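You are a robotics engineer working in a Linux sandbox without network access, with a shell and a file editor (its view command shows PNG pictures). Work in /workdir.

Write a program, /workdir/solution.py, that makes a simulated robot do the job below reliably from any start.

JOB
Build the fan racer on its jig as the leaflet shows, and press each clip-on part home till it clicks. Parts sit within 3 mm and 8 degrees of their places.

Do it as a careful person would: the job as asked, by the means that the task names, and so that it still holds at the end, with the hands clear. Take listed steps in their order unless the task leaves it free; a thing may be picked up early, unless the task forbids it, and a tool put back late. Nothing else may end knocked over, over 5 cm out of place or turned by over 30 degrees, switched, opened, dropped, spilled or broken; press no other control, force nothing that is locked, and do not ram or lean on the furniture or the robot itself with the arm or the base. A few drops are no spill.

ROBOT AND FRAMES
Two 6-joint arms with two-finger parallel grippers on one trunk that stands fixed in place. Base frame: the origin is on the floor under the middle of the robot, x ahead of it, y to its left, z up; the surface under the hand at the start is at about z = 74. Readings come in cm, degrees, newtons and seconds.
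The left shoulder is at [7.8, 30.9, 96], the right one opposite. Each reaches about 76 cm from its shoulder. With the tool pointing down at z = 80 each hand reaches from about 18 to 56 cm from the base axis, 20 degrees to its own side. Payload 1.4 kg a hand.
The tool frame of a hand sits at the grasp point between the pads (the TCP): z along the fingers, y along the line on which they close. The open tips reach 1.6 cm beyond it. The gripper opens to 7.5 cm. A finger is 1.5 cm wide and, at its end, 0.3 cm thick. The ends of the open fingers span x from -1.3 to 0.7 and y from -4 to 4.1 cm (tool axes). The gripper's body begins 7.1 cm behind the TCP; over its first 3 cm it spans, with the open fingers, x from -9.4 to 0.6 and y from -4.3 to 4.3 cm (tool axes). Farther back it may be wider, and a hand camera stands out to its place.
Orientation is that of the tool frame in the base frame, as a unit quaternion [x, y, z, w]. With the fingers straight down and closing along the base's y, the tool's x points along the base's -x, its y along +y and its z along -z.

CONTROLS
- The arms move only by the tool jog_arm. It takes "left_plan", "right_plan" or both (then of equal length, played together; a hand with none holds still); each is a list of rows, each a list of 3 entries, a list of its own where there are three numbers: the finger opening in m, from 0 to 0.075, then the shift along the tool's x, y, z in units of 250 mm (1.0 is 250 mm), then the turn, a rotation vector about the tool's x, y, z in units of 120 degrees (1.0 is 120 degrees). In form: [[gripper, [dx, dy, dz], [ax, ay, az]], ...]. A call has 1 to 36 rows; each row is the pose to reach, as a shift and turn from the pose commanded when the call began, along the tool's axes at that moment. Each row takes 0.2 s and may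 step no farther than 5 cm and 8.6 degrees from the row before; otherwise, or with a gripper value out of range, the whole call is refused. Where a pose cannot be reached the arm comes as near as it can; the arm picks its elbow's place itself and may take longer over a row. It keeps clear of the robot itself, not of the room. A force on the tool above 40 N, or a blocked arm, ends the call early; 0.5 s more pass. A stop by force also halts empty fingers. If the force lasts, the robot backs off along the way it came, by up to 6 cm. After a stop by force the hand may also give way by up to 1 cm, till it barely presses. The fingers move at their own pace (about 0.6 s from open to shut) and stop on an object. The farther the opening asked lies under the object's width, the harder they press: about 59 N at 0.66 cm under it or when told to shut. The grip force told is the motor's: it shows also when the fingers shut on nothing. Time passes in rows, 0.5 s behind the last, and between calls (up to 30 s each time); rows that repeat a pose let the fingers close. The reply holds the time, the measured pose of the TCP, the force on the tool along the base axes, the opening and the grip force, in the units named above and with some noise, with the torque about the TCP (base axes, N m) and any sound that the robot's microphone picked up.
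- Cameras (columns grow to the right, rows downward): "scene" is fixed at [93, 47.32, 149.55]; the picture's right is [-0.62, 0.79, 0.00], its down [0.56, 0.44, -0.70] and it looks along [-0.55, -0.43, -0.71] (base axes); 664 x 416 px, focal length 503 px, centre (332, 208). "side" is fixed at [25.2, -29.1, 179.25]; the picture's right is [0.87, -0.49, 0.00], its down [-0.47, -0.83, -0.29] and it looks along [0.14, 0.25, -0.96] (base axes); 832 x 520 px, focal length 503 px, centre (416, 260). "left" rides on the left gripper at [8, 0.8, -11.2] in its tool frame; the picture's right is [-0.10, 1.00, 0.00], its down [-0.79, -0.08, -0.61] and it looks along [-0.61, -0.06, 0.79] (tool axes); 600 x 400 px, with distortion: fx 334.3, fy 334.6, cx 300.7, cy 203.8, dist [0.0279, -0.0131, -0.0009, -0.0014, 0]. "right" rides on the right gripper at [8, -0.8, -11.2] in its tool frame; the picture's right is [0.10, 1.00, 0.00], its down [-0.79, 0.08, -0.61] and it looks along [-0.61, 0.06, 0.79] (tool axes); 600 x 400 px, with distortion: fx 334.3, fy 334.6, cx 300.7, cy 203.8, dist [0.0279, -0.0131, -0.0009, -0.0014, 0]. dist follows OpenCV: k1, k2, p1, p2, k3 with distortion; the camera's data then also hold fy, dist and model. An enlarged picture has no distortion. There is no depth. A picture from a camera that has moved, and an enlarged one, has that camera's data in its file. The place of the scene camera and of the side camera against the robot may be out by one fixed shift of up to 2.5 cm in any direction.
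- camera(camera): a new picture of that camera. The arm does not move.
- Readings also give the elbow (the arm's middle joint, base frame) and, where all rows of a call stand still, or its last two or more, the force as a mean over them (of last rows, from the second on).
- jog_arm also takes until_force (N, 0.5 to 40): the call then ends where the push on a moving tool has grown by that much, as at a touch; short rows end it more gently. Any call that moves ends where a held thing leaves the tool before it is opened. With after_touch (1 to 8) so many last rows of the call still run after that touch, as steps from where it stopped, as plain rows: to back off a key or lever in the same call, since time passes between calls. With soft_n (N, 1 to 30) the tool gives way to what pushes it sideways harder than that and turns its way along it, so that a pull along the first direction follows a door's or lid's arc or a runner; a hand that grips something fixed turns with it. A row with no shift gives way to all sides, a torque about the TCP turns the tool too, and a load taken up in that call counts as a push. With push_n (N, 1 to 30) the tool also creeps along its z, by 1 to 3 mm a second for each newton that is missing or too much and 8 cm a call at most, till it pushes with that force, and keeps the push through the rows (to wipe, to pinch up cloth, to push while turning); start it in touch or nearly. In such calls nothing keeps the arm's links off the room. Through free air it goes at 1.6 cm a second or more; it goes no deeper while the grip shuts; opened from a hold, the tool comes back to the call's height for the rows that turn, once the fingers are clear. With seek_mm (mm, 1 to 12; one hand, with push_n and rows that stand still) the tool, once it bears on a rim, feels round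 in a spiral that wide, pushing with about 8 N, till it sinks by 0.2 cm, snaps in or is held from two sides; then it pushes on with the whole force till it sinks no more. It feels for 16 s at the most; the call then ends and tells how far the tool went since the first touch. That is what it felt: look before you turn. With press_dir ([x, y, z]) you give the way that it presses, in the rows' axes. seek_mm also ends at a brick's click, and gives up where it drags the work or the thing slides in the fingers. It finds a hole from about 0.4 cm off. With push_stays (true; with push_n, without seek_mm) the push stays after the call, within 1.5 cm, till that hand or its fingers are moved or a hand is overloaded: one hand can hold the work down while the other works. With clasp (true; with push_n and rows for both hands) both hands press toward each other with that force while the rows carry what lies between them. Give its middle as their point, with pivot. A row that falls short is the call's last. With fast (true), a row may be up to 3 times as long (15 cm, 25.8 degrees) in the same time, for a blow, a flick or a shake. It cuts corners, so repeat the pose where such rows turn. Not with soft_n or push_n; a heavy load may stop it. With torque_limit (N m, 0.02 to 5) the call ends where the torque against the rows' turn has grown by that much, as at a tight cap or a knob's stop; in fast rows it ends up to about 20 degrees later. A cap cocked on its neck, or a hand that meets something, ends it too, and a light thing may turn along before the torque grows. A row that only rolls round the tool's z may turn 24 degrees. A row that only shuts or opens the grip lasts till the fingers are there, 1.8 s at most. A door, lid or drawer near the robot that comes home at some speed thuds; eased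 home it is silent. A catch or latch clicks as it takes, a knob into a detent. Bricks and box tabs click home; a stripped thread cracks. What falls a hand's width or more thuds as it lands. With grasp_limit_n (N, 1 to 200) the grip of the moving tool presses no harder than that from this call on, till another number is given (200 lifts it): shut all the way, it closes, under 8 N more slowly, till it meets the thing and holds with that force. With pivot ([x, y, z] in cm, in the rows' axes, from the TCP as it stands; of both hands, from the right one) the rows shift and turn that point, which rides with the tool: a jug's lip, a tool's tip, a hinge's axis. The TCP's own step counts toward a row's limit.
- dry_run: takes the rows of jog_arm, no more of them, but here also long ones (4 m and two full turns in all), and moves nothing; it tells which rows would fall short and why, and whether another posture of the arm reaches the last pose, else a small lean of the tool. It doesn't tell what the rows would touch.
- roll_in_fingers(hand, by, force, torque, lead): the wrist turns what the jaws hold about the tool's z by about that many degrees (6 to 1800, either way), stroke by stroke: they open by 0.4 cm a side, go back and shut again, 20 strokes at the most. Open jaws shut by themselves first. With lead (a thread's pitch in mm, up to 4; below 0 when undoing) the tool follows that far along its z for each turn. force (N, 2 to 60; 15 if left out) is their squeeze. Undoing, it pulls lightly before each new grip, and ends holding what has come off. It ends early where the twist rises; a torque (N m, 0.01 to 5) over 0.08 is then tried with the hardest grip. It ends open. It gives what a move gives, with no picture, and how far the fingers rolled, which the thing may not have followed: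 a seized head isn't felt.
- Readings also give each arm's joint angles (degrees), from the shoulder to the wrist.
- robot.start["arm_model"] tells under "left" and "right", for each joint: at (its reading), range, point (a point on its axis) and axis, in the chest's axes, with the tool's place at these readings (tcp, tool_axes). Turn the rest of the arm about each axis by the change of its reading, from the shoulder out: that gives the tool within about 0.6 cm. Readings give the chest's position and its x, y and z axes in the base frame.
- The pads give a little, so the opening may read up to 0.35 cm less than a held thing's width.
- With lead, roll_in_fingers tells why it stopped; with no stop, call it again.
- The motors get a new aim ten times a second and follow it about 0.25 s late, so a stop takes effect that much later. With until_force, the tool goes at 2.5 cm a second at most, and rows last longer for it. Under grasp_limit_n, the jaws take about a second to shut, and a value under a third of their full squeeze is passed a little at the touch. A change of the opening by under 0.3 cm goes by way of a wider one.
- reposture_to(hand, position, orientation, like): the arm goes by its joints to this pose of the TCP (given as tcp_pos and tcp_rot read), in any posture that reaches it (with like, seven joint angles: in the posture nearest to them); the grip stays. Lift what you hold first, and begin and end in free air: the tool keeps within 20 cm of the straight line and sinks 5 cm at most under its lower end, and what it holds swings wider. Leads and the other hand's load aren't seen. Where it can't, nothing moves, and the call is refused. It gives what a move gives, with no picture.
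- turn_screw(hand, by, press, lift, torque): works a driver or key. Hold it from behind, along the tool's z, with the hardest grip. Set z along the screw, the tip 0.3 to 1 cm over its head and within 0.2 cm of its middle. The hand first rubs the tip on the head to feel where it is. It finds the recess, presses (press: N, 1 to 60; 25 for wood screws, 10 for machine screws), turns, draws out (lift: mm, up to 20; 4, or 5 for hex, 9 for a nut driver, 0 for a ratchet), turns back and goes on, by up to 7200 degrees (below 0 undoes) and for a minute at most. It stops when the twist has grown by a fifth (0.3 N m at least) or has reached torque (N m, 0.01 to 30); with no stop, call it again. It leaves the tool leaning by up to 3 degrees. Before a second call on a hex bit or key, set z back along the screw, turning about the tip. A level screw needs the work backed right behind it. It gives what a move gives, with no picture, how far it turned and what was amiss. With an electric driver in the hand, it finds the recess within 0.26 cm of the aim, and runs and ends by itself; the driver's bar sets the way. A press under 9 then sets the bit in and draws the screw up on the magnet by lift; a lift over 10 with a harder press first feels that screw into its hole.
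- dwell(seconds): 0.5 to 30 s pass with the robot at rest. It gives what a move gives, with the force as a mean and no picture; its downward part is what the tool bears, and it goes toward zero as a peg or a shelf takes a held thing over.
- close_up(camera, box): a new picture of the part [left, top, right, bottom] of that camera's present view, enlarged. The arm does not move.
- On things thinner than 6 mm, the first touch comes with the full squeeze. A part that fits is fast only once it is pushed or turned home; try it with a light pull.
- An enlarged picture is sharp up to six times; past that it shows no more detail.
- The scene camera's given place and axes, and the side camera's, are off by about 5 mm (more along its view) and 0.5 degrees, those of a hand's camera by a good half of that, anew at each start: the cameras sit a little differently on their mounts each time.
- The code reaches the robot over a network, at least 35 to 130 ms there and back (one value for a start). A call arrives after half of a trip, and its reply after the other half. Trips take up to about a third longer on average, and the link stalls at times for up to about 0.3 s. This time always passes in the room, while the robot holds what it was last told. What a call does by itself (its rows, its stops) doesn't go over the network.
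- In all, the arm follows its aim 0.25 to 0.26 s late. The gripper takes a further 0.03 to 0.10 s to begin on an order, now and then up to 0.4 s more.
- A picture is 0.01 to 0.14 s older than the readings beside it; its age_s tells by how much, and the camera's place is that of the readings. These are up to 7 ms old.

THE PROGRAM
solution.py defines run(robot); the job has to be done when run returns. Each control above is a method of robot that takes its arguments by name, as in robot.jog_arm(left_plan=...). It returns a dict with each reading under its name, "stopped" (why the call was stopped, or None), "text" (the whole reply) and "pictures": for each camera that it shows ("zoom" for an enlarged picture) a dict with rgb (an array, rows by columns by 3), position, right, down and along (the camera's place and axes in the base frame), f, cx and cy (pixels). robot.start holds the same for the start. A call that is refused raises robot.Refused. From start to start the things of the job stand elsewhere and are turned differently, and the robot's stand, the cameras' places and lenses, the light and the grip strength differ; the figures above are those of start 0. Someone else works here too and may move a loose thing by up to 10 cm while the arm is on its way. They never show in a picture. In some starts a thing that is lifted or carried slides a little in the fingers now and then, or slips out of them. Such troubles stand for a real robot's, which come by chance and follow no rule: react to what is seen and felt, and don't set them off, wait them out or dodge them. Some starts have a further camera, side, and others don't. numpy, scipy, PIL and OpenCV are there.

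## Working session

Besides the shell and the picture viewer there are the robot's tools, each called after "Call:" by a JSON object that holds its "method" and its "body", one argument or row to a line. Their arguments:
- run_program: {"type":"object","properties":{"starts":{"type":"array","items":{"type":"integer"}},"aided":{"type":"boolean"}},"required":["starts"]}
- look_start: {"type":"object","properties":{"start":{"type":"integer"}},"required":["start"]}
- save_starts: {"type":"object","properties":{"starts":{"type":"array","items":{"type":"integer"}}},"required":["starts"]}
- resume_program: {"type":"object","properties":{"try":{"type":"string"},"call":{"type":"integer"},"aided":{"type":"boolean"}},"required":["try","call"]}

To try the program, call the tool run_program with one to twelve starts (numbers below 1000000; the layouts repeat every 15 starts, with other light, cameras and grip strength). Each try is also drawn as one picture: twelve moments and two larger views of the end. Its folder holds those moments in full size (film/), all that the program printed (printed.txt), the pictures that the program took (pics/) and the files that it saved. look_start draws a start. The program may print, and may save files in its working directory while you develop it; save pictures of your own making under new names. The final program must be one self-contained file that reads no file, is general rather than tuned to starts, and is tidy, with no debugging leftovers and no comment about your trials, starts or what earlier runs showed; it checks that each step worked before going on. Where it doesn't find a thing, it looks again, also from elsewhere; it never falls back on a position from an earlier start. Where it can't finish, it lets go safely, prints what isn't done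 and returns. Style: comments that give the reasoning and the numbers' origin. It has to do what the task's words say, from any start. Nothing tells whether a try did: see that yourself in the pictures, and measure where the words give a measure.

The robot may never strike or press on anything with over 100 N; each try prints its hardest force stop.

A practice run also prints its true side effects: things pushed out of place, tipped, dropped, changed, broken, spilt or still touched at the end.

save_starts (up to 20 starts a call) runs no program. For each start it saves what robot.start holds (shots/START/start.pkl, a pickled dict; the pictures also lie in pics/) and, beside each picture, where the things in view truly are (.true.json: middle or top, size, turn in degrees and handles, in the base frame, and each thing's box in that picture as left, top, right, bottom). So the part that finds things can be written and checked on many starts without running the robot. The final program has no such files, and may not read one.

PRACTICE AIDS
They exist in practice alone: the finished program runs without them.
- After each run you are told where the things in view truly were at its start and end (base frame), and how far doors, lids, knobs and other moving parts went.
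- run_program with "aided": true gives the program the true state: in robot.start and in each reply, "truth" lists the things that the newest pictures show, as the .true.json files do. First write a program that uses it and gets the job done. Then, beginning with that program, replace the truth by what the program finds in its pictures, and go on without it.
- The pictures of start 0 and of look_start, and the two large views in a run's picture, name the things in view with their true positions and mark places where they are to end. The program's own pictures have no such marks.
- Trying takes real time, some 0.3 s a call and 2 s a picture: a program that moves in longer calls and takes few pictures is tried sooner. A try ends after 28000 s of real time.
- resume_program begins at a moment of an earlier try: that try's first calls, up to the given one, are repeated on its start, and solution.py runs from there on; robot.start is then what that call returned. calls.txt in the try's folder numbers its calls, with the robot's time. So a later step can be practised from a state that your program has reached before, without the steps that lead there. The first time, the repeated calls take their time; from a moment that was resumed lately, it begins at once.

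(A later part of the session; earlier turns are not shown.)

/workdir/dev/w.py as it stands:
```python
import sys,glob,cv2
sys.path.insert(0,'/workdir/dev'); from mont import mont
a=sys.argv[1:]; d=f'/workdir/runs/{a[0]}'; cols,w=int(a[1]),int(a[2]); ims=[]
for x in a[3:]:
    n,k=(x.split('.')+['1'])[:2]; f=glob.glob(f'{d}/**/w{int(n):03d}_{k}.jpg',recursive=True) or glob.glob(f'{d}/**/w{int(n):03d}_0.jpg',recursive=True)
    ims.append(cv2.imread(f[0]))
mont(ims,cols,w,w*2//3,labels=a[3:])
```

View /workdir/dev/v.png

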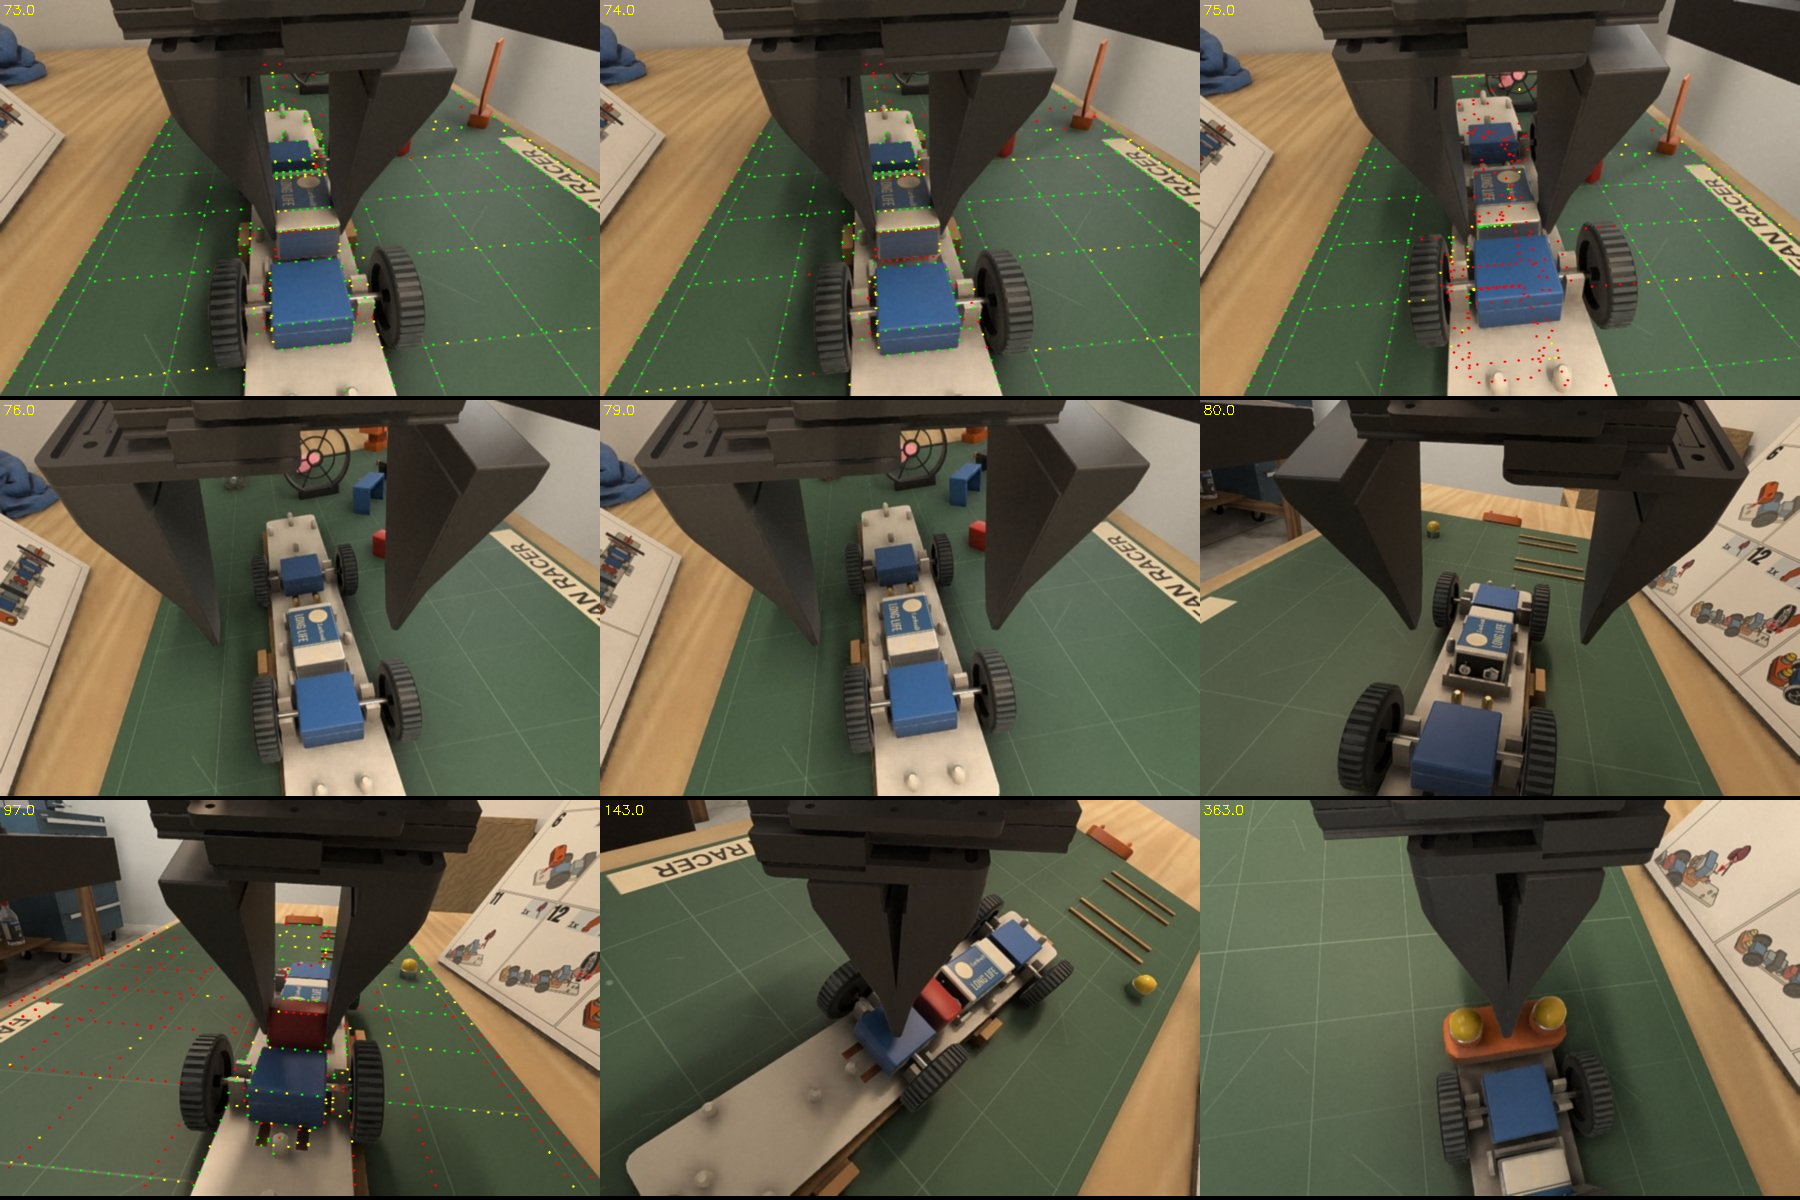

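```bash
cd /workdir; sed -n '/^STEP 4/,/^STEP 5/p' runs/032_start68/log.txt | cut -c1-330; sed -n '/^def chassis_model/,/^def /p;/^def mat_model/,/^def /p;/^def guard_model/,/^def /p;/^def peg/,/^def /p' src/b_models.py; sed -n 165,187p src/b_models.py; echo; grep -c "unlocked" runs/0[23]*_start*/log.txt | grep -v ":0"; grep -h -A1 "snug -0" runs/032_start*/log.txt | grep -o "open +[0-9.]* jump [^ ]*"
```

```text
STEP 4 battery t=416 cpu=45
 inspect battery 2 views sup 0.62 margin 0.41 at [-3.   9.1  0.8] tilt 0 68
 take left cost 6.1 w 2.64/4.9 weak 1.7 tilt 18 [0.67 0.03 0] [0.63 0.03 0] g2.56/12 g2.5/52 off 0.13 sup 0.52 in hand 0.0,0.3,0.2° 0.08,0.00,0.07 71
 h0.43  in [0. 0.] h0.48 h0.44 (0.02,0.02) F0:0.03,0.05,0.05 snug -0.56,-0.16,-0.09 HOME 74
 open +0.21 jump 0.12,-0.03,0.16   (unlocked 0.61/175 0.04/95 doubt 1.0) 75
 end 0.18   (astray 0.94) [-31.  47.  73.  45.   5. -40.] [-0.1  0.8 -0.7 -0.1  0.3 -0.4]
 inspect battery 2 views sup 0.36 margin 0.15 at [4.5 4.3 2. ] tilt 2 77
 accept 0.40 2.6 -0.5,-2.3,-1.1° 0.31,-0.07,-0.25 77
   (astray 0.94) [ 25.  -5. 103.  71.   4.  -0.] [ 0.4 -1.   0.7  0.6  0.5 -0.2]
 gauge 0.39 0.5,-0.4,0.1° -0.01,-0.01,0.02 81
STEP 5 jumper t=511 cpu=55
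def peg(x, y, paint=WHITE, z=0.0, tall=0.8):
    return lathe([(z, 0.245), (z + tall - 0.18, 0.245), (z + tall, 0.12)], 2, (x, y, 0), paint, 12)


def wall(inner, out, thick, tall, axis, span, paint, lip=0.17, slope=0.23):
def mat_model():
    """The mat on the table, with its label and the kit's wooden holders. The origin is the middle of its top."""
    xs, ys = np.outer(MAT_HALF, BOTH)
    pieces = [box(xs, ys, (-0.03, 0), MAT), box(xs, ys, (-1.2, -0.03), BOARD, trust=0),
              box((-15.54, -13.55), (-7.45, 7.45), (-0.02, 0.005), LABEL),
              box((-19, 62), (-62, 62), (-3, -1.2), WOOD, trust=0),
              lathe([(0, 0.42), (1.0, 0.42)], 2, (0.5, -30.47, 0), BOARD, 10, trust=0),
              *(box((x - 0.22, x + 0.22), (-31.85, -28.75), (0, 0.4), BOARD, trust=0) for x in (8.8, 11.2)),
              *(lathe([(0, 0.25), (0.8, 0.25)], 2, (-9.95, y, 0), BOARD, 8, trust=0) for y in (-27.45, -28.5))]
    return pieces + [box((4.74, 12.3), (y - 0.21, y + 0.21), (0, 0.37), BOARD, trust=0.5) for y in (21.21, 23.73, 29.74, 32.28)]


def chassis_model():
def chassis_model():
    """The chassis on its jig. The origin is the middle of the plate's top."""
    pieces = [slab(13.42, 2.41, 0.53, (-0.58, 0), WHITE, 0.04), box((-14, 14), (-2.4, 2.4), (-1.4, -0.58), BOARD, trust=0.3)]
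    pieces += [peg(x, 0) for x in (4.6, 6.6, 11.5, 12.55)]
    for s in BOTH:
        pieces.append(box((s * 13.45, s * 14.02), (-1.61, 1.61), (-0.58, -0.17), BOARD, 0.03, 0.5))
        pieces += [box((x - 0.9, x + 0.9), (s * 2.44, s * 3.0), (-1.4, -0.17), BOARD, 0.03, 0.5) for x in (-3.7, 7.8)]
        pieces += [peg(-12.4, s * 0.9), peg(-4.5, s * 1.93), peg(-0.7, s * 0.7, BRASS), peg(10, s * 2.0)]
        pieces.append(box((-2.03, 4.39), (s * 0.51, s * 0.89), (-0.1, 0.005), COPPER))
        for a in AXLES:
            pieces += [peg(a + s * 0.9, 0), box((a - 0.18, a + 0.18), (s * 1.7, s * 2.31), (0, 0.44), WHITE)]
            pieces += [wall(a + t * 0.18, t, 0.48, (0, 1.2), 1, (s * 1.7, s * 2.31), WHITE, 0.23, 0.36) for t in BOTH]
        end = -4.525 + s * 2.475     # the battery's bay
        pieces.append(wall(end, s, 0.31, (0, 0.7), 1, (-1.35, 1.35), WHITE))
        pieces += [wall(t * 1.35, t, 0.31, (0, 0.7), 0, (end + s * 0.31, end - s * 0.6), WHITE) for t in BOTH]
    return pieces


def wheels_model():
def guard_model():
    """The spokes lie toward its rear."""
    def ring(radii, xs, count, trust):
        fair, step = 2 / (1 + np.cos(np.pi / count)), 2 * np.pi / count
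        return [prism([(fair * r * np.sin(a), GUARD_MIDDLE - fair * r * np.cos(a)) for r in radii for a in (k * step, (k + 1) * step)],
                      0, xs, BLACK, trust=trust) for k in range(count)]

    rear = (0.1, 0.39)
    spoke = np.array([(0, r, w) for r in (0.95, 3.72) for w in (-0.09, 0.09)])
    spokes = [prism(apply(turn(EX, 60 * k), spoke)[:, 1:] + (0, GUARD_MIDDLE), 0, rear, BLACK, trust=0.7) for k in range(6)]
    rings = ring((3.71, 3.97), (-0.59, 0.59), 24, 1) + ring((2.17, 2.37), rear, 14, 0.5) + ring((0.72, 0.96), rear, 8, 0.5)
    return [box((-0.59, 0.59), (-2.41, 2.41), (0, 1.1), BLACK, 0.04)] + rings + spokes


def fin_model():
    wheels=wheels_model(), keeper=keeper_model(), battery=battery_model(), bumper=bumper_model(), lamp=lamp_model(),
    jumper=jumper_model(), strap=bridge(0.8, 2.41, 2.15, 1.46, 1.8, BLACK), pylon=pylon_model(), motor=motor_model(),
    clamp=bridge(0.9, 2.1, 2.97, 1.76, 2.67, BLUE), propeller=propeller_model(), guard=guard_model(), fin=fin_model()).items()}
# To the fingers, the motor's two tabs are one broad stub.
FELT_SHAPES = dict(SHAPES, motor=Shape(motor_model() + [lathe([(-2.48, 1.1), (-1.885, 1.1)], 0, (0, 0, 0), BRASS)]))
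MAT_SHAPE, CHASSIS_SHAPE = Shape(mat_model()), Shape(chassis_model())
# The leaflet is an A3 sheet that leans back by 1 in 2. Its origin is the middle of its foot.
LEAFLET_SHAPE = Shape([prism([(0, 0), (13.4, 26.8), (14, 0)], 1, (-21, 21), ROOM, trust=0)])
MAT_LINES = np.array([[(x, -36, 0), (x, 36, 0)] for x in range(-15, 16, 5)] + [[(-15, y, 0), (15, y, 0)] for y in range(-35, 36, 5)], float)
CHASSIS_ON_MAT = shift(4.52, 0.02, PLATE_Z - MAT_Z) @ turn(EZ, -90)

# A finger's sections from its tip back: z, the x of its slanting edge, and how far its inner and its
# outer face lie outside the opening. Its straight edge is at x = 0.6.
TIP = 1.6
FINGER = np.array([(TIP, -0.58, 0.01, 0.31), (-1.08, -3.0, 0.09, 0.78), (-5, -6.7, 0.45, 2.38), (-7.2, -9.4, 0.6, 2.9)])
BACK = unit([-0.35, 0, -1])     # along the middle of the fingers' wedge: drawn back this way, both edges gain room


def fingers_model(opening, paint, grown=0.0):
    r = 0.06
    sections = [[(x, opening / 2 + y, min(z, TIP - r)) for x in (back + r, 0.6 - r) for y in (inner + r, outer - r)]
                for z, back, inner, outer in FINGER]
    return Shape(Piece(np.vstack(sections[k:k + 2]) * (1, s, 1), paint, r + grown, trust=k < 2, smooth=True) for s in BOTH for k in range(3))

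runs/023_start15/log.txt:2
runs/023_start16/log.txt:94
runs/023_start24/log.txt:1
runs/023_start26/log.txt:4
runs/024_start14/log.txt:1
runs/026_start44/log.txt:10
runs/029_start30/log.txt:5
runs/029_start35/log.txt:1
runs/029_start41/log.txt:1
runs/029_start43/log.txt:1
runs/029_start44/log.txt:1
runs/030_start50/log.txt:1
runs/030_start51/log.txt:1
runs/030_start55/log.txt:6
runs/030_start56/log.txt:1
runs/031_start0/log.txt:1
runs/031_start11/log.txt:1
runs/031_start14/log.txt:16
runs/032_start65/log.txt:1
runs/032_start68/log.txt:4
runs/032_start70/log.txt:2
runs/032_start71/log.txt:5
open +1.21 jump 0.03,-0.07,0.03
open +1.21 jump -0.07,-0.01,-0.06
open +1.21 jump 0.39,-0.38,0.21
open +1.21 jump 0.06,-0.22,-0.04
open +1.21 jump 0.15,-0.02,0.15
open +1.21 jump 0.09,-0.10,0.04
open +1.21 jump 0.01,0.01,0.01
open +1.21 jump -0.01,0.02,0.03
open +1.21 jump 0.02,0.04,0.05
open +1.21 jump -0.05,-0.01,0.00
open +0.21 jump 0.12,-0.03,0.16
open +1.21 jump 0.07,-0.09,0.06
open +1.21 jump -0.03,0.08,0.01
open +1.21 jump -0.02,0.01,-0.02
```

```bash
cd /workdir && sed -n '/^class Node/,$p' src/c_fit.py | head -230
```

```text
class Node:
    """An unknown pose, with what is believed about it before any picture is looked at."""

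    def __init__(self, T, cm=None, degrees=None, spread=None):
        self.T, self.prior = T.copy(), T.copy()
        self.free = cm is not None or spread is not None
        if cm is not None:
            spread = np.diag(np.r_[rad(np.ones(3) * degrees), np.ones(3) * cm] ** 2)
        self.spread = spread if self.free else np.zeros((6, 6))
        self.firmness = np.linalg.inv(spread) if self.free else None


class Thing:
    """A model at a pose. Only things with a weight have their edges measured; all of them hide others."""

    def __init__(self, shape, node, weight=1.0, lines=None):
        self.shape, self.weight, self.lines = shape, weight, lines
        self.node = node if isinstance(node, Node) else Node(node)


def camera_pose(picture):
    u, _, v = np.linalg.svd(np.array([picture["right"], picture["down"], picture["along"]], float).T)
    return pose(u @ v, picture["position"])


def tones(rgb):
    """Two hues and the brightness as logarithms, so that light and colour cast only add to them."""
    r, g, b = np.moveaxis(np.log(np.asarray(rgb, np.float32) + 8), -1, 0)
    return np.stack([r - g, b - g, (r + g + b) / 3], -1)


class View:
    """A picture without distortion, the node of its camera, and the fingers that stand in its way."""

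    def __init__(self, picture, eye, tint=(0, 0, 0), hand=None):
        rgb = np.ascontiguousarray(picture["rgb"][..., :3])
        self.f, self.centre = float(picture["f"]), np.array([picture["cx"], picture["cy"]], float)
        if picture.get("dist") is not None:
            K = np.array([[self.f, 0, self.centre[0] - 0.5], [0, self.f, self.centre[1] - 0.5], [0, 0, 1]])
            raw = K.copy()
            raw[1, 1] = picture.get("fy", self.f)
            rgb = cv2.undistort(rgb, raw, np.array(picture["dist"], float), None, K)
        self.rgb = cv2.GaussianBlur(rgb.astype(np.float32), (0, 0), 0.7)
        self.size = np.array(rgb.shape[1::-1])
        self.eye, self.tint, self.hand = eye, np.array(tint, float), hand

    def pixels(self, points):
        inside = apply(inv(self.eye.T), points)
        return inside[..., :2] / np.maximum(inside[..., 2:], 1e-3) * self.f + self.centre

    def rays(self, pixels):
        flat = (np.asarray(pixels, float) - self.centre) / self.f
        return unit(np.concatenate([flat, np.ones(flat.shape[:-1] + (1,))], -1)) @ self.eye.T[:3, :3].T

    def grid(self, cell):
        return np.stack(np.meshgrid(*((np.arange(n // cell) + 0.5) * cell for n in self.size)), -1)

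    def holds(self, pixels, margin=0):
        return ((pixels > margin) & (pixels < self.size - margin)).all(-1)

    def colours(self, pixels):
        where = np.asarray(pixels - 0.5, np.float32).reshape(len(pixels), -1, 2)
        found = cv2.remap(self.rgb, where, None, cv2.INTER_LINEAR, borderMode=cv2.BORDER_REPLICATE)
        return found.reshape(pixels.shape[:-1] + (3,))

    def solids(self, things):
        found = [(t.shape, t.node.T) for t in things]
        return found + [(self.hand[0], self.eye.T @ self.hand[1])] if self.hand else found


def model_edges(thing, origin):
    """The outlines and creases of a thing as seen from origin: their ends, the way out of the
    solid, whether each is an outline, whether it is smooth, its rounding and how far it is trusted."""
    T, found = thing.node.T, []
    o = (origin - T[:3, 3]) @ T[:3, :3]
    for piece in thing.shape:
        if not piece.trust:
            continue
        a, b = piece.normals[piece.sides[:, 0]], piece.normals[piece.sides[:, 1]]
        to = o - piece.ends[:, 0]
        front_a, front_b = (a * to).sum(1) > 0, (b * to).sum(1) > 0
        outline = front_a != front_b
        crease = front_a & front_b & ((a * b).sum(1) < 0.8) & (not piece.smooth)     # it bends by over 37 degrees
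        keep = outline | crease
        ends, outline, mean = piece.ends[keep], outline[keep], unit(a + b)[keep]
        across = unit(np.cross(ends[:, 1] - ends[:, 0], to[keep]))
        across *= np.where((across * mean).sum(1) < 0, -1, 1)[:, None]
        ends = ends + piece.rounding * np.where(outline[:, None], across, mean)[:, None]
        found.append(np.c_[ends.reshape(-1, 6), across, outline,
                           np.full((len(ends), 3), (piece.smooth, piece.rounding, piece.trust))])
    found = np.vstack(found) if found else np.zeros((0, 13))
    ends, out = apply(T, found[:, :6].reshape(-1, 2, 3)), found[:, 6:9] @ T[:3, :3].T
    return ends, out, *(found[:, 9:11].T > 0), *found[:, 11:].T


def spaced(view, ends, spacing):
    """Points about spacing pixels apart on those parts of some segments that lie in the view, and
    the segment of each."""
    inside = apply(inv(view.eye.T), ends)
    low, high = np.zeros(len(ends)), np.ones(len(ends))
    (left, top), (right, bottom) = (4 - view.centre) / view.f, (view.size - 4 - view.centre) / view.f
    for wall in ((1, 0, -left), (-1, 0, right), (0, 1, -top), (0, -1, bottom)):
        a, b = (inside @ wall).T
        cut = a / np.where(np.abs(a - b) < 1e-9, 1e-9, a - b)
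        low, high = np.where(a < 0, np.maximum(low, cut), low), np.where(b < 0, np.minimum(high, cut), high)
        high[(a < 0) & (b < 0)] = -1
    cuts = np.c_[low, np.maximum(low, high)]
    tips = inside[:, :1] + cuts[..., None] * (inside[:, 1:] - inside[:, :1])
    depth = np.maximum(tips[..., 2], 1e-3)
    length = norm(np.diff(tips[..., :2] / depth[..., None], axis=1)[:, 0], axis=1) * view.f
    golden = np.arange(len(ends)) * 0.618 % 1      # short segments take turns at getting a point
    counts = np.where(high > low, np.minimum(length / spacing + golden, 40), 0).astype(int)
    which = np.repeat(np.arange(len(ends)), counts)
    s = (np.arange(len(which)) - np.repeat(np.cumsum(counts) - counts, counts) + 0.5) / counts[which]
    s = s * depth[which, 0] / (s * depth[which, 0] + (1 - s) * depth[which, 1])     # evenly in the picture
    s = cuts[which, 0] + s * (cuts[which, 1] - cuts[which, 0])
    return ends[which, 0] + s[:, None] * (ends[which, 1] - ends[which, 0]), which


class Marks:
    """Points on the visible edges (or printed lines) of one thing in one view, and where they are found."""

    def __init__(self, view, things, thing, spacing, printed=False):
        self.view, self.thing, self.printed = view, thing, printed
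        origin, T = view.eye.T[:3, 3], thing.node.T
        if printed:
            ends = apply(T, thing.lines)
            out, outline = np.cross(ends[:, 1] - ends[:, 0], EZ), np.zeros(len(ends), bool)
            smooth, rounding, trust = outline, np.zeros(len(ends)), np.ones(len(ends))
        else:
            ends, out, outline, smooth, rounding, trust = model_edges(thing, origin)
        points, which = spaced(view, ends, spacing)
        self.count = len(points)
        if not self.count:
            return
        far = norm(points - origin, axis=1)
        pixels = view.pixels(points)
        along = unit(view.pixels(points + 0.01 * unit(ends[which, 1] - ends[which, 0])) - pixels)
        across = along[:, ::-1] * (1, -1)
        across *= np.where(((view.pixels(points + 0.01 * unit(out[which])) - pixels) * across).sum(1) < 0, -1, 1)[:, None]
        # A ray to each side tells whether the edge is in sight and which colours meet there.
        side = (1.5 + 0.5 * rounding[which] * view.f / far)[:, None] * across
        side = side * 4 if printed else side
        solids, me = view.solids(things), things.index(thing)
        hits = cast(origin, view.rays(np.vstack([pixels - side, pixels + side])), solids)
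        reach, who, paint, normal = (h.reshape(2, self.count, *h.shape[1:]) for h in hits)
        slack = 0.25 + 8 * norm(side, axis=1) * far / view.f
        keep = (who[0] == me) & (np.abs(reach[0] - far) < slack) & (reach[1] > far - slack)
        keep &= (who[1] == me) | (outline[which] & (reach[1] > far - 0.3))
        keep &= (paint[1] != HIDDEN) & (paint[0] != HIDDEN)
        if printed:
            keep &= (paint == MAT).all(0)
        else:
            keep &= (paint[0] != paint[1]) | (((normal[0] * normal[1]).sum(1) < 0.85) & ~smooth[which])
        self.count = int(keep.sum())
        self.points, self.across = apply(inv(T), points[keep]), across[keep]
        self.paint, self.lit = paint[:, keep], normal[:, keep, 2]
        self.scale = view.f / far[keep]
        # The points of one edge err together, so a long edge counts for less than their number.
        crowd = np.bincount(which[keep], minlength=1)[which[keep]] * spacing / self.scale
        self.trust = trust[which[keep]] * thing.weight * spacing / self.scale / np.sqrt(0.3 * np.maximum(crowd, 0.3))
        self.trust = np.minimum(self.trust, thing.weight) * np.where(self.paint[0] == self.paint[1], 0.4, 1)

    def search(self, reach):
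        """Finds the likeliest edge within reach pixels across each point."""
        view = self.view
        self.pixels = view.pixels(apply(self.thing.node.T, self.points))
        steps = np.arange(-reach - 4, reach + 5)
        grid = self.pixels[:, None] + steps[:, None] * self.across[:, None]
        along = (self.across[:, ::-1] * (1, -1))[:, None]
        rgb = sum(view.colours(grid + k * along) for k in (-2, 0, 2)) / 3
        tone = tones(rgb) - view.tint
        at = lambda a, k: a[:, 3 + k:len(steps) - 3 + k]
        if self.printed:
            light = tone[..., 2]
            strength = at(light, 0) - (at(light, -3) + at(light, 3)) / 2
            ridge = at(light, 0) - np.maximum(at(light, -3), at(light, 3))
            hue = ((at(tone, 3) + at(tone, -3))[..., :2] / 2 - TONES[MAT, :2]) / 0.2
            score = np.clip(ridge / 0.06, 0, 1) * np.exp(-0.5 * (hue ** 2).sum(-1))
        else:
            inner, outer = (at(tone, -2) + at(tone, -3)) / 2, (at(tone, 2) + at(tone, 3)) / 2
            strength = norm(at(rgb, 1) - at(rgb, -1), axis=-1) / (at(rgb, 0).mean(-1) + 25) ** 0.5
            want, play = TONES[self.paint][:, :, None], PLAY[self.paint][:, :, None]
            same = (self.paint[0] == self.paint[1])[:, None, None]
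            step = want[0] - want[1] + 0.4 * (self.lit[0] - self.lit[1])[:, None, None] * EZ
            bleed = 0.2 * norm(step[..., :2], axis=-1, keepdims=True)     # a bright paint tints its neighbour
            miss = ((inner - outer - step) / (np.hypot(*play) * np.where(same, (1, 1, 0.7), 1) + bleed)) ** 2
            for seen, k in ((inner, 0), (outer, 1)):
                miss[..., :2] += 0.5 * ((seen - want[k])[..., :2] / (np.hypot(play[k][..., :2], 0.06) + bleed)) ** 2
            score = strength ** 2 / (strength ** 2 + 0.6) / (1 + miss.sum(-1) / 6) ** 3
        before, here, after = strength[:, :-2], strength[:, 1:-1], strength[:, 2:]
        score = score[:, 1:-1] * ((here >= before) & (here > after)) * view.holds(grid[:, 4:-4], 3)
        best = (score / (1 + (steps[4:-4] / reach) ** 2)).argmax(1)
        before, here, after, self.score = (a[np.arange(self.count), best] for a in (before, here, after, score))
        self.offset = steps[4:-4][best] + 0.5 * (after - before) / np.maximum(2 * here - before - after, 1e-6)
        self.score = np.minimum(self.score / 0.5, 1)

    def errors(self):
        """How far the found edges lie from the model's (pixels), and how that changes as a point moves."""
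        view, points = self.view, apply(self.thing.node.T, self.points)
        inside = apply(inv(view.eye.T), points)
        error = self.offset - ((view.pixels(points) - self.pixels) * self.across).sum(1)
        slope = np.c_[self.across, -(self.across * inside[:, :2]).sum(1) / inside[:, 2]] * view.f / inside[:, 2:]
        return error, slope @ view.eye.T[:3, :3].T, points

    def noise(self):
        """An edge is found to about half a pixel, and the models are right to about 0.15 mm."""
        return np.hypot(0.45, 0.015 * self.scale)


class Tie:
    """The belief that one node (a held part) keeps the pose relative in the frame of another (a camera)."""

    def __init__(self, carrier, rider, relative, spread):
        self.carrier, self.rider, self.relative, self.firmness = carrier, rider, relative, np.linalg.inv(spread)

    def terms(self):
        R, arm = self.carrier.T[:3, :3], self.rider.T[:3, 3] - self.carrier.T[:3, 3]
        by_rider = np.kron(np.eye(2), R.T)
        by_carrier = -by_rider @ np.block([[np.eye(3), np.zeros((3, 3))], [-skew(arm), np.eye(3)]])
        return gap(inv(self.carrier.T) @ self.rider.T, self.relative), by_carrier, by_rider


class Fit:
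    """Fits all free nodes of some views and things at once, searching ever closer (reaches, in cm at
    the thing) to where the last round left the edges."""

    def __init__(self, views, things, reaches=(0.5, 0.25, 0.12, 0.06), tie=None, spacing=7):
        nodes = [v.eye for v in views] + [t.node for t in things] + ([tie.carrier, tie.rider] if tie else [])
        self.nodes = [n for n in dict.fromkeys(nodes) if n.free]
```

```bash
cd /workdir && head -3 runs/032_start68/calls.txt | cut -c1-300; awk -F'[ :=]+' '{print}' runs/032_start68/calls.txt | grep -n -E " 4[4-7][0-9]\.[0-9]" | cut -c1-200 | head -60; ls runs/032_start68/pics | sed -n '1,3p;$p'; grep -n "unlocked" runs/031_start14/log.txt runs/030_start55/log.txt runs/029_start30/log.txt runs/026_start44/log.txt runs/032_start71/log.txt runs/032_start70/log.txt runs/032_start65/log.txt | grep -o "^runs/[^/]*\|unlocked [^)]*" | paste -sd' ' | fold -w 220
```

```text
1 1.2 s reposture_to
2 4.0 s jog_arm
3 4.8 s reposture_to
342:342 441.9 s jog_arm
343:343 443.1 s jog_arm
344:344 444.2 s dwell
345:345 444.3 s close_up
346:346 444.4 s close_up
347:347 446.5 s jog_arm
348:348 449.9 s jog_arm
349:349 451.0 s dwell
350:350 451.1 s close_up
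351:351 451.2 s close_up
352:352 453.1 s jog_arm
353:353 454.2 s dwell
354:354 454.3 s close_up
355:355 454.5 s close_up
356:356 455.7 s jog_arm
357:357 457.3 s jog_arm
358:358 458.9 s jog_arm
359:359 460.5 s jog_arm
360:360 462.1 s jog_arm
361:361 463.1 s dwell
362:362 463.2 s close_up
363:363 463.4 s close_up
364:364 465.0 s jog_arm
365:365 466.0 s jog_arm
366:366 466.9 s jog_arm
367:367 468.1 s jog_arm
368:368 470.1 s jog_arm
369:369 471.3 s dwell
370:370 471.3 s close_up
371:371 472.2 s close_up
372:372 474.3 s jog_arm
373:373 475.4 s dwell
374:374 475.5 s close_up
375:375 476.4 s close_up
000_left.json
000_left.png
000_right.json
998_zoom.png
runs/031_start14 unlocked 0.81/11 0.00/0 doubt 1.1 runs/031_start14 unlocked 0.82/14 0.00/0 doubt 1.1 runs/031_start14 unlocked 0.00/0 0.00/0 doubt 1.2 runs/031_start14 unlocked 0.00/0 0.00/0 doubt 1.2 runs/031_start14 u
nlocked 0.48/13 0.00/0 doubt 1.0 runs/031_start14 unlocked 0.00/0 0.00/0 doubt 1.1 runs/031_start14 unlocked 0.00/0 0.00/0 doubt 1.2 runs/031_start14 unlocked 0.00/0 0.00/0 doubt 1.2 runs/031_start14 unlocked 0.00/0 0.00
/0 doubt 1.2 runs/031_start14 unlocked 0.00/0 0.00/0 doubt 1.0 runs/031_start14 unlocked 0.61/4 0.00/0 doubt 0.9 runs/031_start14 unlocked 0.00/0 0.00/0 doubt 1.2 runs/031_start14 unlocked 0.00/0 0.00/0 doubt 1.2 runs/03
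1_start14 unlocked 0.00/0 0.00/0 doubt 1.0 runs/031_start14 unlocked 0.00/0 0.00/0 doubt 1.0 runs/031_start14 unlocked 0.00/0 0.00/0 doubt 1.1 runs/030_start55 unlocked 0.00/0 0.00/0 doubt 1.1 runs/030_start55 unlocked 0
.00/0 0.00/0 doubt 1.1 runs/030_start55 unlocked 0.00/0 0.00/0 doubt 0.9 runs/030_start55 unlocked 0.97/1 0.00/0 doubt 0.9 runs/030_start55 unlocked 0.00/0 0.00/0 doubt 0.9 runs/030_start55 unlocked 0.50/13 0.68/17 doubt
 1.1 runs/029_start30 unlocked 0.09/173 0.03/88 doubt 1.0 runs/029_start30 unlocked 0.99/5 0.00/0 doubt 1.1 runs/029_start30 unlocked 0.00/0 0.00/0 doubt 0.9 runs/029_start30 unlocked 0.00/0 0.00/0 doubt 0.9 runs/029_sta
rt30 unlocked 0.00/0 0.00/0 doubt 0.9 runs/026_start44 unlocked 0.80/176 0.04/75 doubt 1.0 runs/026_start44 unlocked 0.67/224 0.07/136 doubt 1.0 runs/026_start44 unlocked 0.68/245 0.09/110 doubt 1.0 runs/026_start44 unlo
cked 0.78/204 0.09/104 doubt 1.1 runs/026_start44 unlocked 0.70/222 0.07/78 doubt 1.0 runs/026_start44 unlocked 0.71/228 0.08/76 doubt 1.0 runs/026_start44 unlocked 0.63/182 0.09/129 doubt 1.1 runs/026_start44 unlocked 0
.84/209 0.07/81 doubt 0.9 runs/026_start44 unlocked 0.84/197 0.06/126 doubt 0.9 runs/026_start44 unlocked 0.70/222 0.08/81 doubt 1.0 runs/032_start71 unlocked 0.68/14 0.00/0 doubt 1.2 runs/032_start71 unlocked 0.61/15 0.
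00/0 doubt 1.1 runs/032_start71 unlocked 0.42/1 0.00/0 doubt 1.2 runs/032_start71 unlocked 0.45/14 0.00/0 doubt 1.2 runs/032_start71 unlocked 0.92/12 0.00/0 doubt 0.9 runs/032_start70 unlocked 0.53/13 0.49/16 doubt 1.1 r
uns/032_start70 unlocked 0.55/11 0.59/1 doubt 1.1 runs/032_start65 unlocked 0.99/7 0.00/0 doubt 0.9
```

```bash
cd /workdir && sed -n '/^class Fit/,$p' src/c_fit.py; sed -n '/^class Arm/,$p' src/d_arm.py; cat dev/dbg.py
```

```text
class Fit:
    """Fits all free nodes of some views and things at once, searching ever closer (reaches, in cm at
    the thing) to where the last round left the edges."""

    def __init__(self, views, things, reaches=(0.5, 0.25, 0.12, 0.06), tie=None, spacing=7):
        nodes = [v.eye for v in views] + [t.node for t in things] + ([tie.carrier, tie.rider] if tie else [])
        self.nodes = [n for n in dict.fromkeys(nodes) if n.free]
        self.tie = tie
        for reach in reaches:
            self.marks = []
            for view, thing in product(views, things):
                if thing.weight and (view.eye.free or thing.node.free or not self.nodes):
                    sparse = spacing if thing.node.free else 2 * spacing
                    self.marks.append(Marks(view, things, thing, sparse))
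                    if thing.lines is not None and reach < 1.6:     # farther off, one line passes for the next
                        self.marks.append(Marks(view, things, thing, sparse, printed=True))
            self.marks = [m for m in self.marks if m.count]
            for m in self.marks:
                m.reach = int(np.clip(reach * np.median(m.scale), 3, 60))
                m.search(m.reach)
            for narrowing in (1, 0.5, 0.25, 0.15):
                self.improve(narrowing)

    def span(self, node):
        k = 6 * self.nodes.index(node)
        return slice(k, k + 6)

    def improve(self, narrowing):
        """One Gauss-Newton step, in which edges that are far off count for little."""
        n = 6 * len(self.nodes)
        H, g = np.zeros((n, n)), np.zeros(n)
        for node in self.nodes:
            H[self.span(node), self.span(node)] += node.firmness
            g[self.span(node)] += node.firmness @ gap(node.prior, node.T)
        for m in self.marks:
            error, slope, points = m.errors()
            noise = m.noise()
            m.agreed = m.score / (1 + (error / np.maximum(2.5 * noise, narrowing * m.reach)) ** 2) ** 2
            J = np.zeros((m.count, n))
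            for node, sign in ((m.thing.node, 1), (m.view.eye, -1)):
                if node.free:
                    J[:, self.span(node)] += sign * np.c_[np.cross(points - node.T[:3, 3], slope), slope]
            weighted = J.T * (m.agreed * m.trust / noise ** 2)
            H, g = H + weighted @ J, g + weighted @ error
        if self.tie:
            error, J = self.tie_terms()
            H, g = H + J.T @ self.tie.firmness @ J, g - J.T @ self.tie.firmness @ error
        self.spread = np.linalg.inv(H)
        step = self.spread @ g
        for node in self.nodes:
            node.T = nudged(node.T, step[self.span(node)])
            node.spread = self.spread[self.span(node), self.span(node)]

    def tie_terms(self):
        error, by_carrier, by_rider = self.tie.terms()
        J = np.zeros((6, 6 * len(self.nodes)))
        for node, by in ((self.tie.carrier, by_carrier), (self.tie.rider, by_rider)):
            if node.free:
                J[:, self.span(node)] = by
        return error, J

    def support(self, thing=None, view=None, printed=False):
        """The share of the expected edges that was found in its place, how many were expected, and their weight."""
        chosen = [m for m in self.marks
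                  if thing in (None, m.thing) and view in (None, m.view) and m.printed == printed]
        total = sum(m.trust.sum() for m in chosen)
        return sum((m.agreed * m.trust).sum() for m in chosen) / max(total, 1e-6), sum(m.count for m in chosen), total


def mat_tint(view, things):
    """The colour cast and exposure of a view: how far the mat in it lies from its usual tone."""
    grid = view.grid(20).reshape(-1, 2)
    on_mat = cast(view.eye.T[:3, 3], view.rays(grid), view.solids(things))[2] == MAT
    found = tones(view.colours(grid[on_mat])) - TONES[MAT] if on_mat.sum() > 25 else view.tint[None]
    green = found[:, 0] < np.percentile(found[:, 0], 15) + 0.12     # whatever else may be there is redder
    return np.median(found[green], 0)


def paint_likes(rgb, tint):
    """For each pixel, how like each paint it is. The tails are heavy because of sheen and reflections.
    Where only the red is overexposed, it may truly be up to a half stronger."""
    def likes(colours):
        tone, weights = (tones(colours) - tint).astype(np.float32), PLAY ** -2
        terms = np.concatenate([tone ** 2, tone, np.ones_like(tone[..., :1])], -1)
        miss = terms @ np.c_[weights, -2 * weights * TONES, (weights * TONES ** 2).sum(1)].T.astype(np.float32)
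        return (1 + miss / 8) ** -5.5 / PLAY.prod(1).astype(np.float32)

    like, clipped = likes(rgb), (rgb[..., 0] > 245) & (rgb[..., 1] < 205)
    like[clipped] = np.max([likes(rgb[clipped] * (more, 1, 1)) for more in (1, 1.15, 1.3, 1.5)], 0)
    return like


def paint_odds(rgb, tint):
    """For each pixel, how likely each of the plain paints is."""
    like = paint_likes(rgb, tint)
    like[..., [HIDDEN, CHROME, PRINT, HOLE]] = 0
    return like / like.sum(-1, keepdims=True)


def align_roughly(view, things, rng):
    """Moves a camera, within what is believed of it, to where the colours of its picture agree best with
    the things. The edge fit takes over from there."""
    eye, cell = view.eye, view.size[0] / 100
    columns, rows = np.meshgrid(*(np.arange(cell / 2, n, cell) for n in view.size))
    rays = view.rays(np.c_[columns.ravel(), rows.ravel()])
    reach, _, paint, _ = cast(eye.T[:3, 3], rays, view.solids(things))
    painted = paint.reshape(rows.shape).astype(np.float32)
    hidden = cv2.dilate((painted == HIDDEN).astype(np.uint8), np.ones((3, 3))) > 0
    kernel = np.ones((9, 9))
    border = (cv2.dilate(painted, kernel) != cv2.erode(painted, kernel)) & ~hidden & (painted >= 0)
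    chosen = rng.permutation(np.flatnonzero(border))[:1500]
    if len(chosen) < 50:
        return
    points, paint = eye.T[:3, 3] + rays[chosen] * reach[chosen, None], paint[chosen]
    weight = np.bincount(paint)[paint] ** -0.4      # small patches tell more than their size
    odds = paint_odds(cv2.resize(view.rgb, None, fx=2 / cell, fy=2 / cell, interpolation=cv2.INTER_AREA), view.tint)
    for alike in ([WOOD, BOARD, LABEL, BRASS], [WHITE, LABEL, STEEL], [BLACK, STEEL], [ORANGE, COPPER]):
        odds[..., alike] = np.maximum(odds[..., alike], 0.7 * odds[..., alike].sum(-1, keepdims=True))
    odds[..., [CHROME, PRINT]] = odds[..., [MAT, BLUE]]
    blind = cv2.resize(hidden.astype(np.uint8), odds.shape[1::-1], interpolation=cv2.INTER_NEAREST) > 0
    odds[blind] = 0.4
    mean, spread, firmness = np.zeros(6), 2 * eye.spread, np.linalg.inv(eye.spread)
    for blur in (3, 2.5, 2, 1.5, 1, 1):
        soft = cv2.copyMakeBorder(cv2.GaussianBlur(odds.astype(np.float32), (0, 0), blur), 1, 1, 1, 1, cv2.BORDER_CONSTANT)
        soft[[0, -1]] = soft[:, [0, -1]] = 0.4
        twists = rng.multivariate_normal(mean, spread, 400)
        turns = Rotation.from_rotvec(twists[:, :3]).as_matrix() @ eye.T[:3, :3]
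        inside = (points - eye.T[:3, 3] - twists[:, None, 3:]) @ turns
        at = (inside[..., :2] / np.maximum(inside[..., 2:], 1e-3) * view.f + view.centre) * 2 / cell + 1
        at = np.clip(at, 0, np.array(soft.shape[1::-1]) - 1).astype(int)
        score = soft[at[..., 1], at[..., 0], paint] @ weight / weight.sum()
        best = twists[np.argsort(0.001 * (twists @ firmness * twists).sum(1) - score)[:30]]
        mean, spread = best.mean(0), 1.3 * np.cov(best.T) + 0.003 * eye.spread
    eye.T = nudged(eye.T, mean)
class Arm:
    """One arm, steered by its true joint angles: the readings plus what Flex adds to them."""

    def __init__(self, robot, side):
        self.robot, self.side, self.flex = robot, side, Flex(side)
        self.opening, self.slack, self.barred = WIDEST, np.zeros(6), []
        self.aim, self.stops = None, 0
        self.joints = inverse(side, self.pose_in(robot.start))
        self.note(robot.start)
        self.eye_read = inv(self.pose_in(robot.start)) @ camera_pose(robot.start["pictures"][side])
        self.eye = self.eye_read.copy()

    def pose_in(self, reply):
        return pose(Rotation.from_quat(reply[f"{self.side}_tcp_rot"]).as_matrix(), reply[f"{self.side}_tcp_pos"])

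    def note_pose(self, T):
        joints = inverse(self.side, T)
        self.slack = np.clip(self.slack + (joints - self.joints) / 0.15, -1, 1)     # the play is about 0.15 degrees each way
        self.flex.forget(norm(joints - self.joints))
        self.joints = joints

    def note(self, reply):
        self.note_pose(self.pose_in(reply))
        self.width, self.reply = reply[f"{self.side}_width"], reply
        self.force = np.array(reply[f"{self.side}_wrist_force"])  #D
        return reply

    @property
    def angles(self):
        return self.joints + self.flex.bend(self.joints, self.slack)

    @property
    def tool(self):
        return self.flex.tool(self.angles)

    def readings_for(self, angles):
        return angles - self.flex.bend(angles - self.flex.bend(angles))

    @property
    def aimless(self):
        """Rows count from the last aim, which is unknown after a row that fell short or a stop of either arm."""
        return self.aim is None or self.stops < self.robot.stops

    @property
    def astray(self):
        """Whether it has come to rest farther from its aim than friction accounts for."""
        return self.aimless or np.abs(inverse(self.side, self.aim) - self.joints).max() > 4

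    def aim_at(self, joints):
        return forward(self.side, np.clip(joints, LOWEST - 2, HIGHEST + 2))[0]

    def regain_aim(self):
        """A move to a given pose sets the aim anew."""
        self.note(self.robot.latest)
        self.aim = self.aim_at(self.joints)
        with suppress(self.robot.refused):
            self.note(self.robot.reposture_to(hand=self.side, position=self.aim[:3, 3].tolist(),
                                              orientation=Rotation.from_matrix(self.aim[:3, :3]).as_quat().tolist()))
        self.stops = self.robot.stops

    def come_to_rest(self):
        """The joints may creep on after the last row; those of a stretched arm for a second or two."""
        for _ in range(6):
            before = self.tool
            self.note(self.robot.dwell(seconds=0.5))
            if apart(before, self.tool)[0] < 0.07:
                return

    def send(self, aims, **options):
        """Plays some aims (poses as the arm reads them), cut into rows that are short enough."""
        rows, last = [], self.aim
        for aim in aims:
            step = gap(aim, last)
            count = int(max(norm(step[3:]) / 4.8, deg(norm(step[:3])) / 8.3)) + 1
            rows += [nudged(last, step * k / count) for k in range(1, count)] + [aim]
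            last = aim
        for first in range(0, len(rows), 36):
            chunk = rows[first:first + 36]
            plan = [[self.opening / 100, (D[:3, 3] / 25).tolist(), (deg(logr(D)) / 120).tolist()] for D in inv(self.aim) @ chunk]
            self.aim = chunk[-1]
            self.note(self.robot.jog_arm(**{f"{self.side}_plan": plan}, **options))
            if self.reply["stopped"] or "out of reach" in self.reply["text"]:
                if not self.reply["stopped"]: LOG(" <SHORT", self.reply["text"].split("can: ")[-1].split(")")[0], self.joints.round(), ">", end="")  #D
                self.aim = None
                break
        return self.reply

    def aims_for(self, way):
        """The aims that take the joints along a way of true angles. A joint that is to move is aimed ahead
        by its friction and play; one that is to stay is aimed at the middle of its dead band."""
        aims, angles, slack = [], self.angles, self.slack
        for goal in way:
            heading = np.sign(goal - angles) * (np.abs(goal - angles) > 0.012)
            angles, slack = np.where(heading, goal, angles), np.where(heading, heading, slack)
            joints = angles - self.flex.bend(self.readings_for(angles), slack)
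            aims.append(joints + LAG.mean(0) + heading * (LAG[1] - LAG[0]) / 2)
        return list(self.aim_at(np.array(aims)))

    def follow(self, way):
        """The first row only takes up the dead bands; else the joints would start one after the other, and the tool swerve."""
        if self.aimless:
            self.regain_aim()
        return self.send(self.aims_for([self.angles + np.clip(way[0] - self.angles, -0.015, 0.015), *way]))

    def line_to(self, goal, step):
        """The true angles along the straight line to a pose, in steps that shrink toward its end."""
        start = self.tool
        twist = gap(goal, start)
        length, left = max(norm(twist[3:]), deg(norm(twist[:3])) / 3, 1e-6), [0.0]
        while left[0] + 1.5 * min(step, 0.25 + 0.7 * left[0]) < length:
            left.insert(0, left[0] + min(step, 0.25 + 0.7 * left[0]))
        return list(self.flex.angles(np.array([nudged(start, twist * (1 - d / length)) for d in left])))

    def move(self, goal, step=2.5):
        return self.follow(self.line_to(goal, step))

    def settle(self, goal, back, within, point=(0, 0, TIP), tries=6):
        """Comes to a pose from the direction back, till a point on the tool is within so many cm of its
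        place across that direction. The joints stick and slip, so each arrival differs by about a
        millimetre; coming anew leaves them all leaning the way on. The aim leads by little, as a miss that
        stays may be something in the way; and a part that has snapped in meanwhile isn't lifted again."""
        lead, snaps = np.zeros(3), self.robot.snaps
        for attempt in range(tries + 1):
            miss = apply(goal, point) - apply(self.tool, point)
            along = miss @ back
            off = norm(miss - along * back)
            if attempt == tries or self.robot.snaps > snaps or (off < within * (1 + 0.12 * attempt) and abs(along) < 0.15):
                return off
            if attempt == 2 and off > 0.35:     # friction doesn't account for that much
                LOG(" <regain>", end="")  #D
                self.regain_aim()
            lead += miss * (0.4 if attempt else 0)
            aside = lead - (lead @ back) * back
            lead = aside * min(0.15 / max(norm(aside), 1e-6), 1) + np.clip(lead @ back, -0.1, 0.4) * back
            self.follow(self.flex.angles(np.array([moved(goal, lead + back * d) for d in (0.5, 0.5, 0.25, 0)])))

    def push(self, force, point, rows=2):
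        """Bears on what the hand touches with a force that acts at a point. Each joint is aimed beyond where it
        is by its share of the load; an aim straight beyond the tool would make the soft wrist shove sideways.
        An arm with a joint some 9 degrees off its aim counts as blocked, so the force is cut short of that."""
        if self.aimless:
            self.regain_aim()
        load = np.r_[np.cross(point - self.tool[:3, 3], force), force] / 100
        lean, friction = deg(load @ deg(forward(self.side, self.angles)[1]) / STIFFNESS), (LAG[1] - LAG[0]) / 2
        lean *= 6.5 / max(np.abs(lean).max(), 6.5)
        aim = self.aim_at(self.joints + LAG.mean(0) + lean + np.clip(lean, -friction, friction))
        return self.send([nudged(self.aim, gap(aim, self.aim) * k / rows) for k in range(1, rows + 1)])

    def grip(self, opening, **options):
        """Sets the fingers and waits for them."""
        self.opening = float(np.clip(opening, 0, WIDEST))
        if self.aimless:
            self.regain_aim()
        return self.send([self.aim], **options)

import pickle,traceback
np.set_printoptions(suppress=True,precision=2,linewidth=170)
def _draw(view,fit):
    im=np.ascontiguousarray(np.clip(view.rgb[...,::-1],0,255).astype(np.uint8))
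    for m in (fit.marks if fit else []):
        if m.view is view:
            px=view.pixels(apply(m.thing.node.T,m.points))
            for p,a in zip(px,m.agreed):
                c=(0,255,0) if a>.4 else (0,255,255) if a>.1 else (0,0,255)
                cv2.circle(im,tuple(int(v) for v in np.round((p-.5)*8)),5,c,-1,cv2.LINE_AA,3)
    return np.ascontiguousarray(im[::-1,::-1]) if view.hand is not None else im
def _watch(self,fit,views,first=0):
    self.shots+=not first
    for k,v in enumerate(views): cv2.imwrite(f'w{self.shots:03d}_{k+first}.jpg',_draw(v,fit),[cv2.IMWRITE_JPEG_QUALITY,85])
def LOG(*a,**k):
    with open('log.txt','a') as f: print(*a,file=f,**k)
Bench.watch,Bench.shots,Bench.log=_watch,0,staticmethod(LOG)
Bench.show=lambda self,g:"%.1f,%.1f,%.1f° %.2f,%.2f,%.2f"%(*deg(g[:3]),*g[3:])
_run=run
def run(robot):
    try: _run(robot)
    except Exception: LOG(traceback.format_exc()); print(traceback.format_exc()[-300:])
    LOG('END cpu',time.process_time())
# ---- dev abort
class Abort(BaseException): pass
LIMIT=[2900]
_getattr=Listener.__getattr__
def _ga(self,control):
    f=_getattr(self,control)
    def call(**a):
        r=f(**a)
        if 'truth' in r: TRUTH[:]=r['truth']
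        if r.get('time',0)>LIMIT[0]: raise Abort()
        return r
    return call
TRUTH=[]
Listener.__getattr__=_ga
_run2=run
def run(robot):
    try: _run2(robot)
    except Abort: LOG('ABORT'); print('abort')
def truth(self,*names):
    out=[]
    for t in TRUTH:
        if any(n in t['name'] for n in names):
            out.append("%s %.2f,%.2f,%.2f t%s y%s"%(t['name'].split()[-1],*apply(inv(self.car),t['centre']),t['tilt'],t['yaw']))
    LOG(' TRUE',*out,sep=' | ')
def truth(self,*names):
    out=[]
    for t in TRUTH:
        p=apply(inv(self.car),t['centre'])
        if any(n in t['name'] for n in names) and abs(p[1])<6 and abs(p[0])<17:
            out.append("%s %.2f,%.2f,%.2f t%s y%s"%(t['name'].split()[-1][:4],*p,t['tilt'],t['yaw']))
    if out: LOG(' TRUE',*out,sep=' | ')
_accept=Job.accept
def _acc(self,part,step):
    r=_accept(self,part,step); truth(self,*((part.kind[:5],) if not 10<step<14 else ('pylon','motor','clamp','prop'))); return r
Job.accept=_acc
```

```bash
cd /workdir && python3 dev/w.py 032_start71 4 450 208.0 212.0 213.0 214.0 215.0 216.0 218.0 220.0 221.0 222.0 224.0 229.0 230.0 232.0 236.0 244.0; ls dev | tr '\n' ' '; grep -n "^AXLES\|^GUARD_MIDDLE\|^MAT_HALF" src/*.py
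```

```text
P.json Q.json Q_battery.json Q_bumper.json Q_clamp.json Q_fin.json Q_guard.json Q_jumper.json Q_keeper.json Q_lamp.json Q_motor.json Q_propeller.json Q_pylon.json Q_strap.json Q_wheels.json base.py cam_005.pkl cam_006_start8.pkl cam_007_start10.pkl cam_007_start2.pkl cam_008.pkl camerr.py cj.py dbg.py dv.py e1.py e2.py e3.py e4.py fake.py final.sh fit_battery.png fit_bumper.png fit_clamp.png fit_fin.png fit_guard.png fit_jumper.png fit_keeper.png fit_lamp.png fit_motor.png fit_propeller.png fit_pylon.png fit_strap.png fit_wheels.png fitkin.py founda.pkl foundb.pkl foundc.pkl foundx.pkl foundy.pkl kin.py kin0.py leaf1.png leaf2.png lg.py lgx.sh lgy.sh lib.py lint.py mk.sh mont.py paints.pkl plot.py pm.py rd.py rect.py replay.py riva.pkl rivb.pkl setup.py sf.py sheet.py sheet0.png sheet1.png stitch.py sub.py sv.py t1.py t10.py t11.py t12.py t13.py t14.py t15.py t16.py t17.py t18.py t19.py t2.py t20.py t21.py t22.py t23.py t24.py t25.py t26.py t27.py t28.py t29.py t3.py t30.py t31.py t32.py t33.py t34.py t35.py t36.py t37.py t38.py t4.py t40.py t41.py t42.py t43.py t44.py t45.py t46.py t47.py t48.py t49.py t5.py t50.py t51.py t52.py t53.py t54.py t55.py t56.py t57.py t58.py t59.py t6.py t60.py t61.py t62.py t63.py t64.py t65.py t7.py t8.py t9.py tones.npy truths.py v.png v1.png v2.png w.py x1.py x10.py x11.py x2.py x3.py x4.py x5.py x6.py x7.py x8.py x9.py xp.py src/b_models.py:26:MAT_HALF = np.array([15.95, 36.9])
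src/b_models.py:27:AXLES = (-9.0, 2.0)
```

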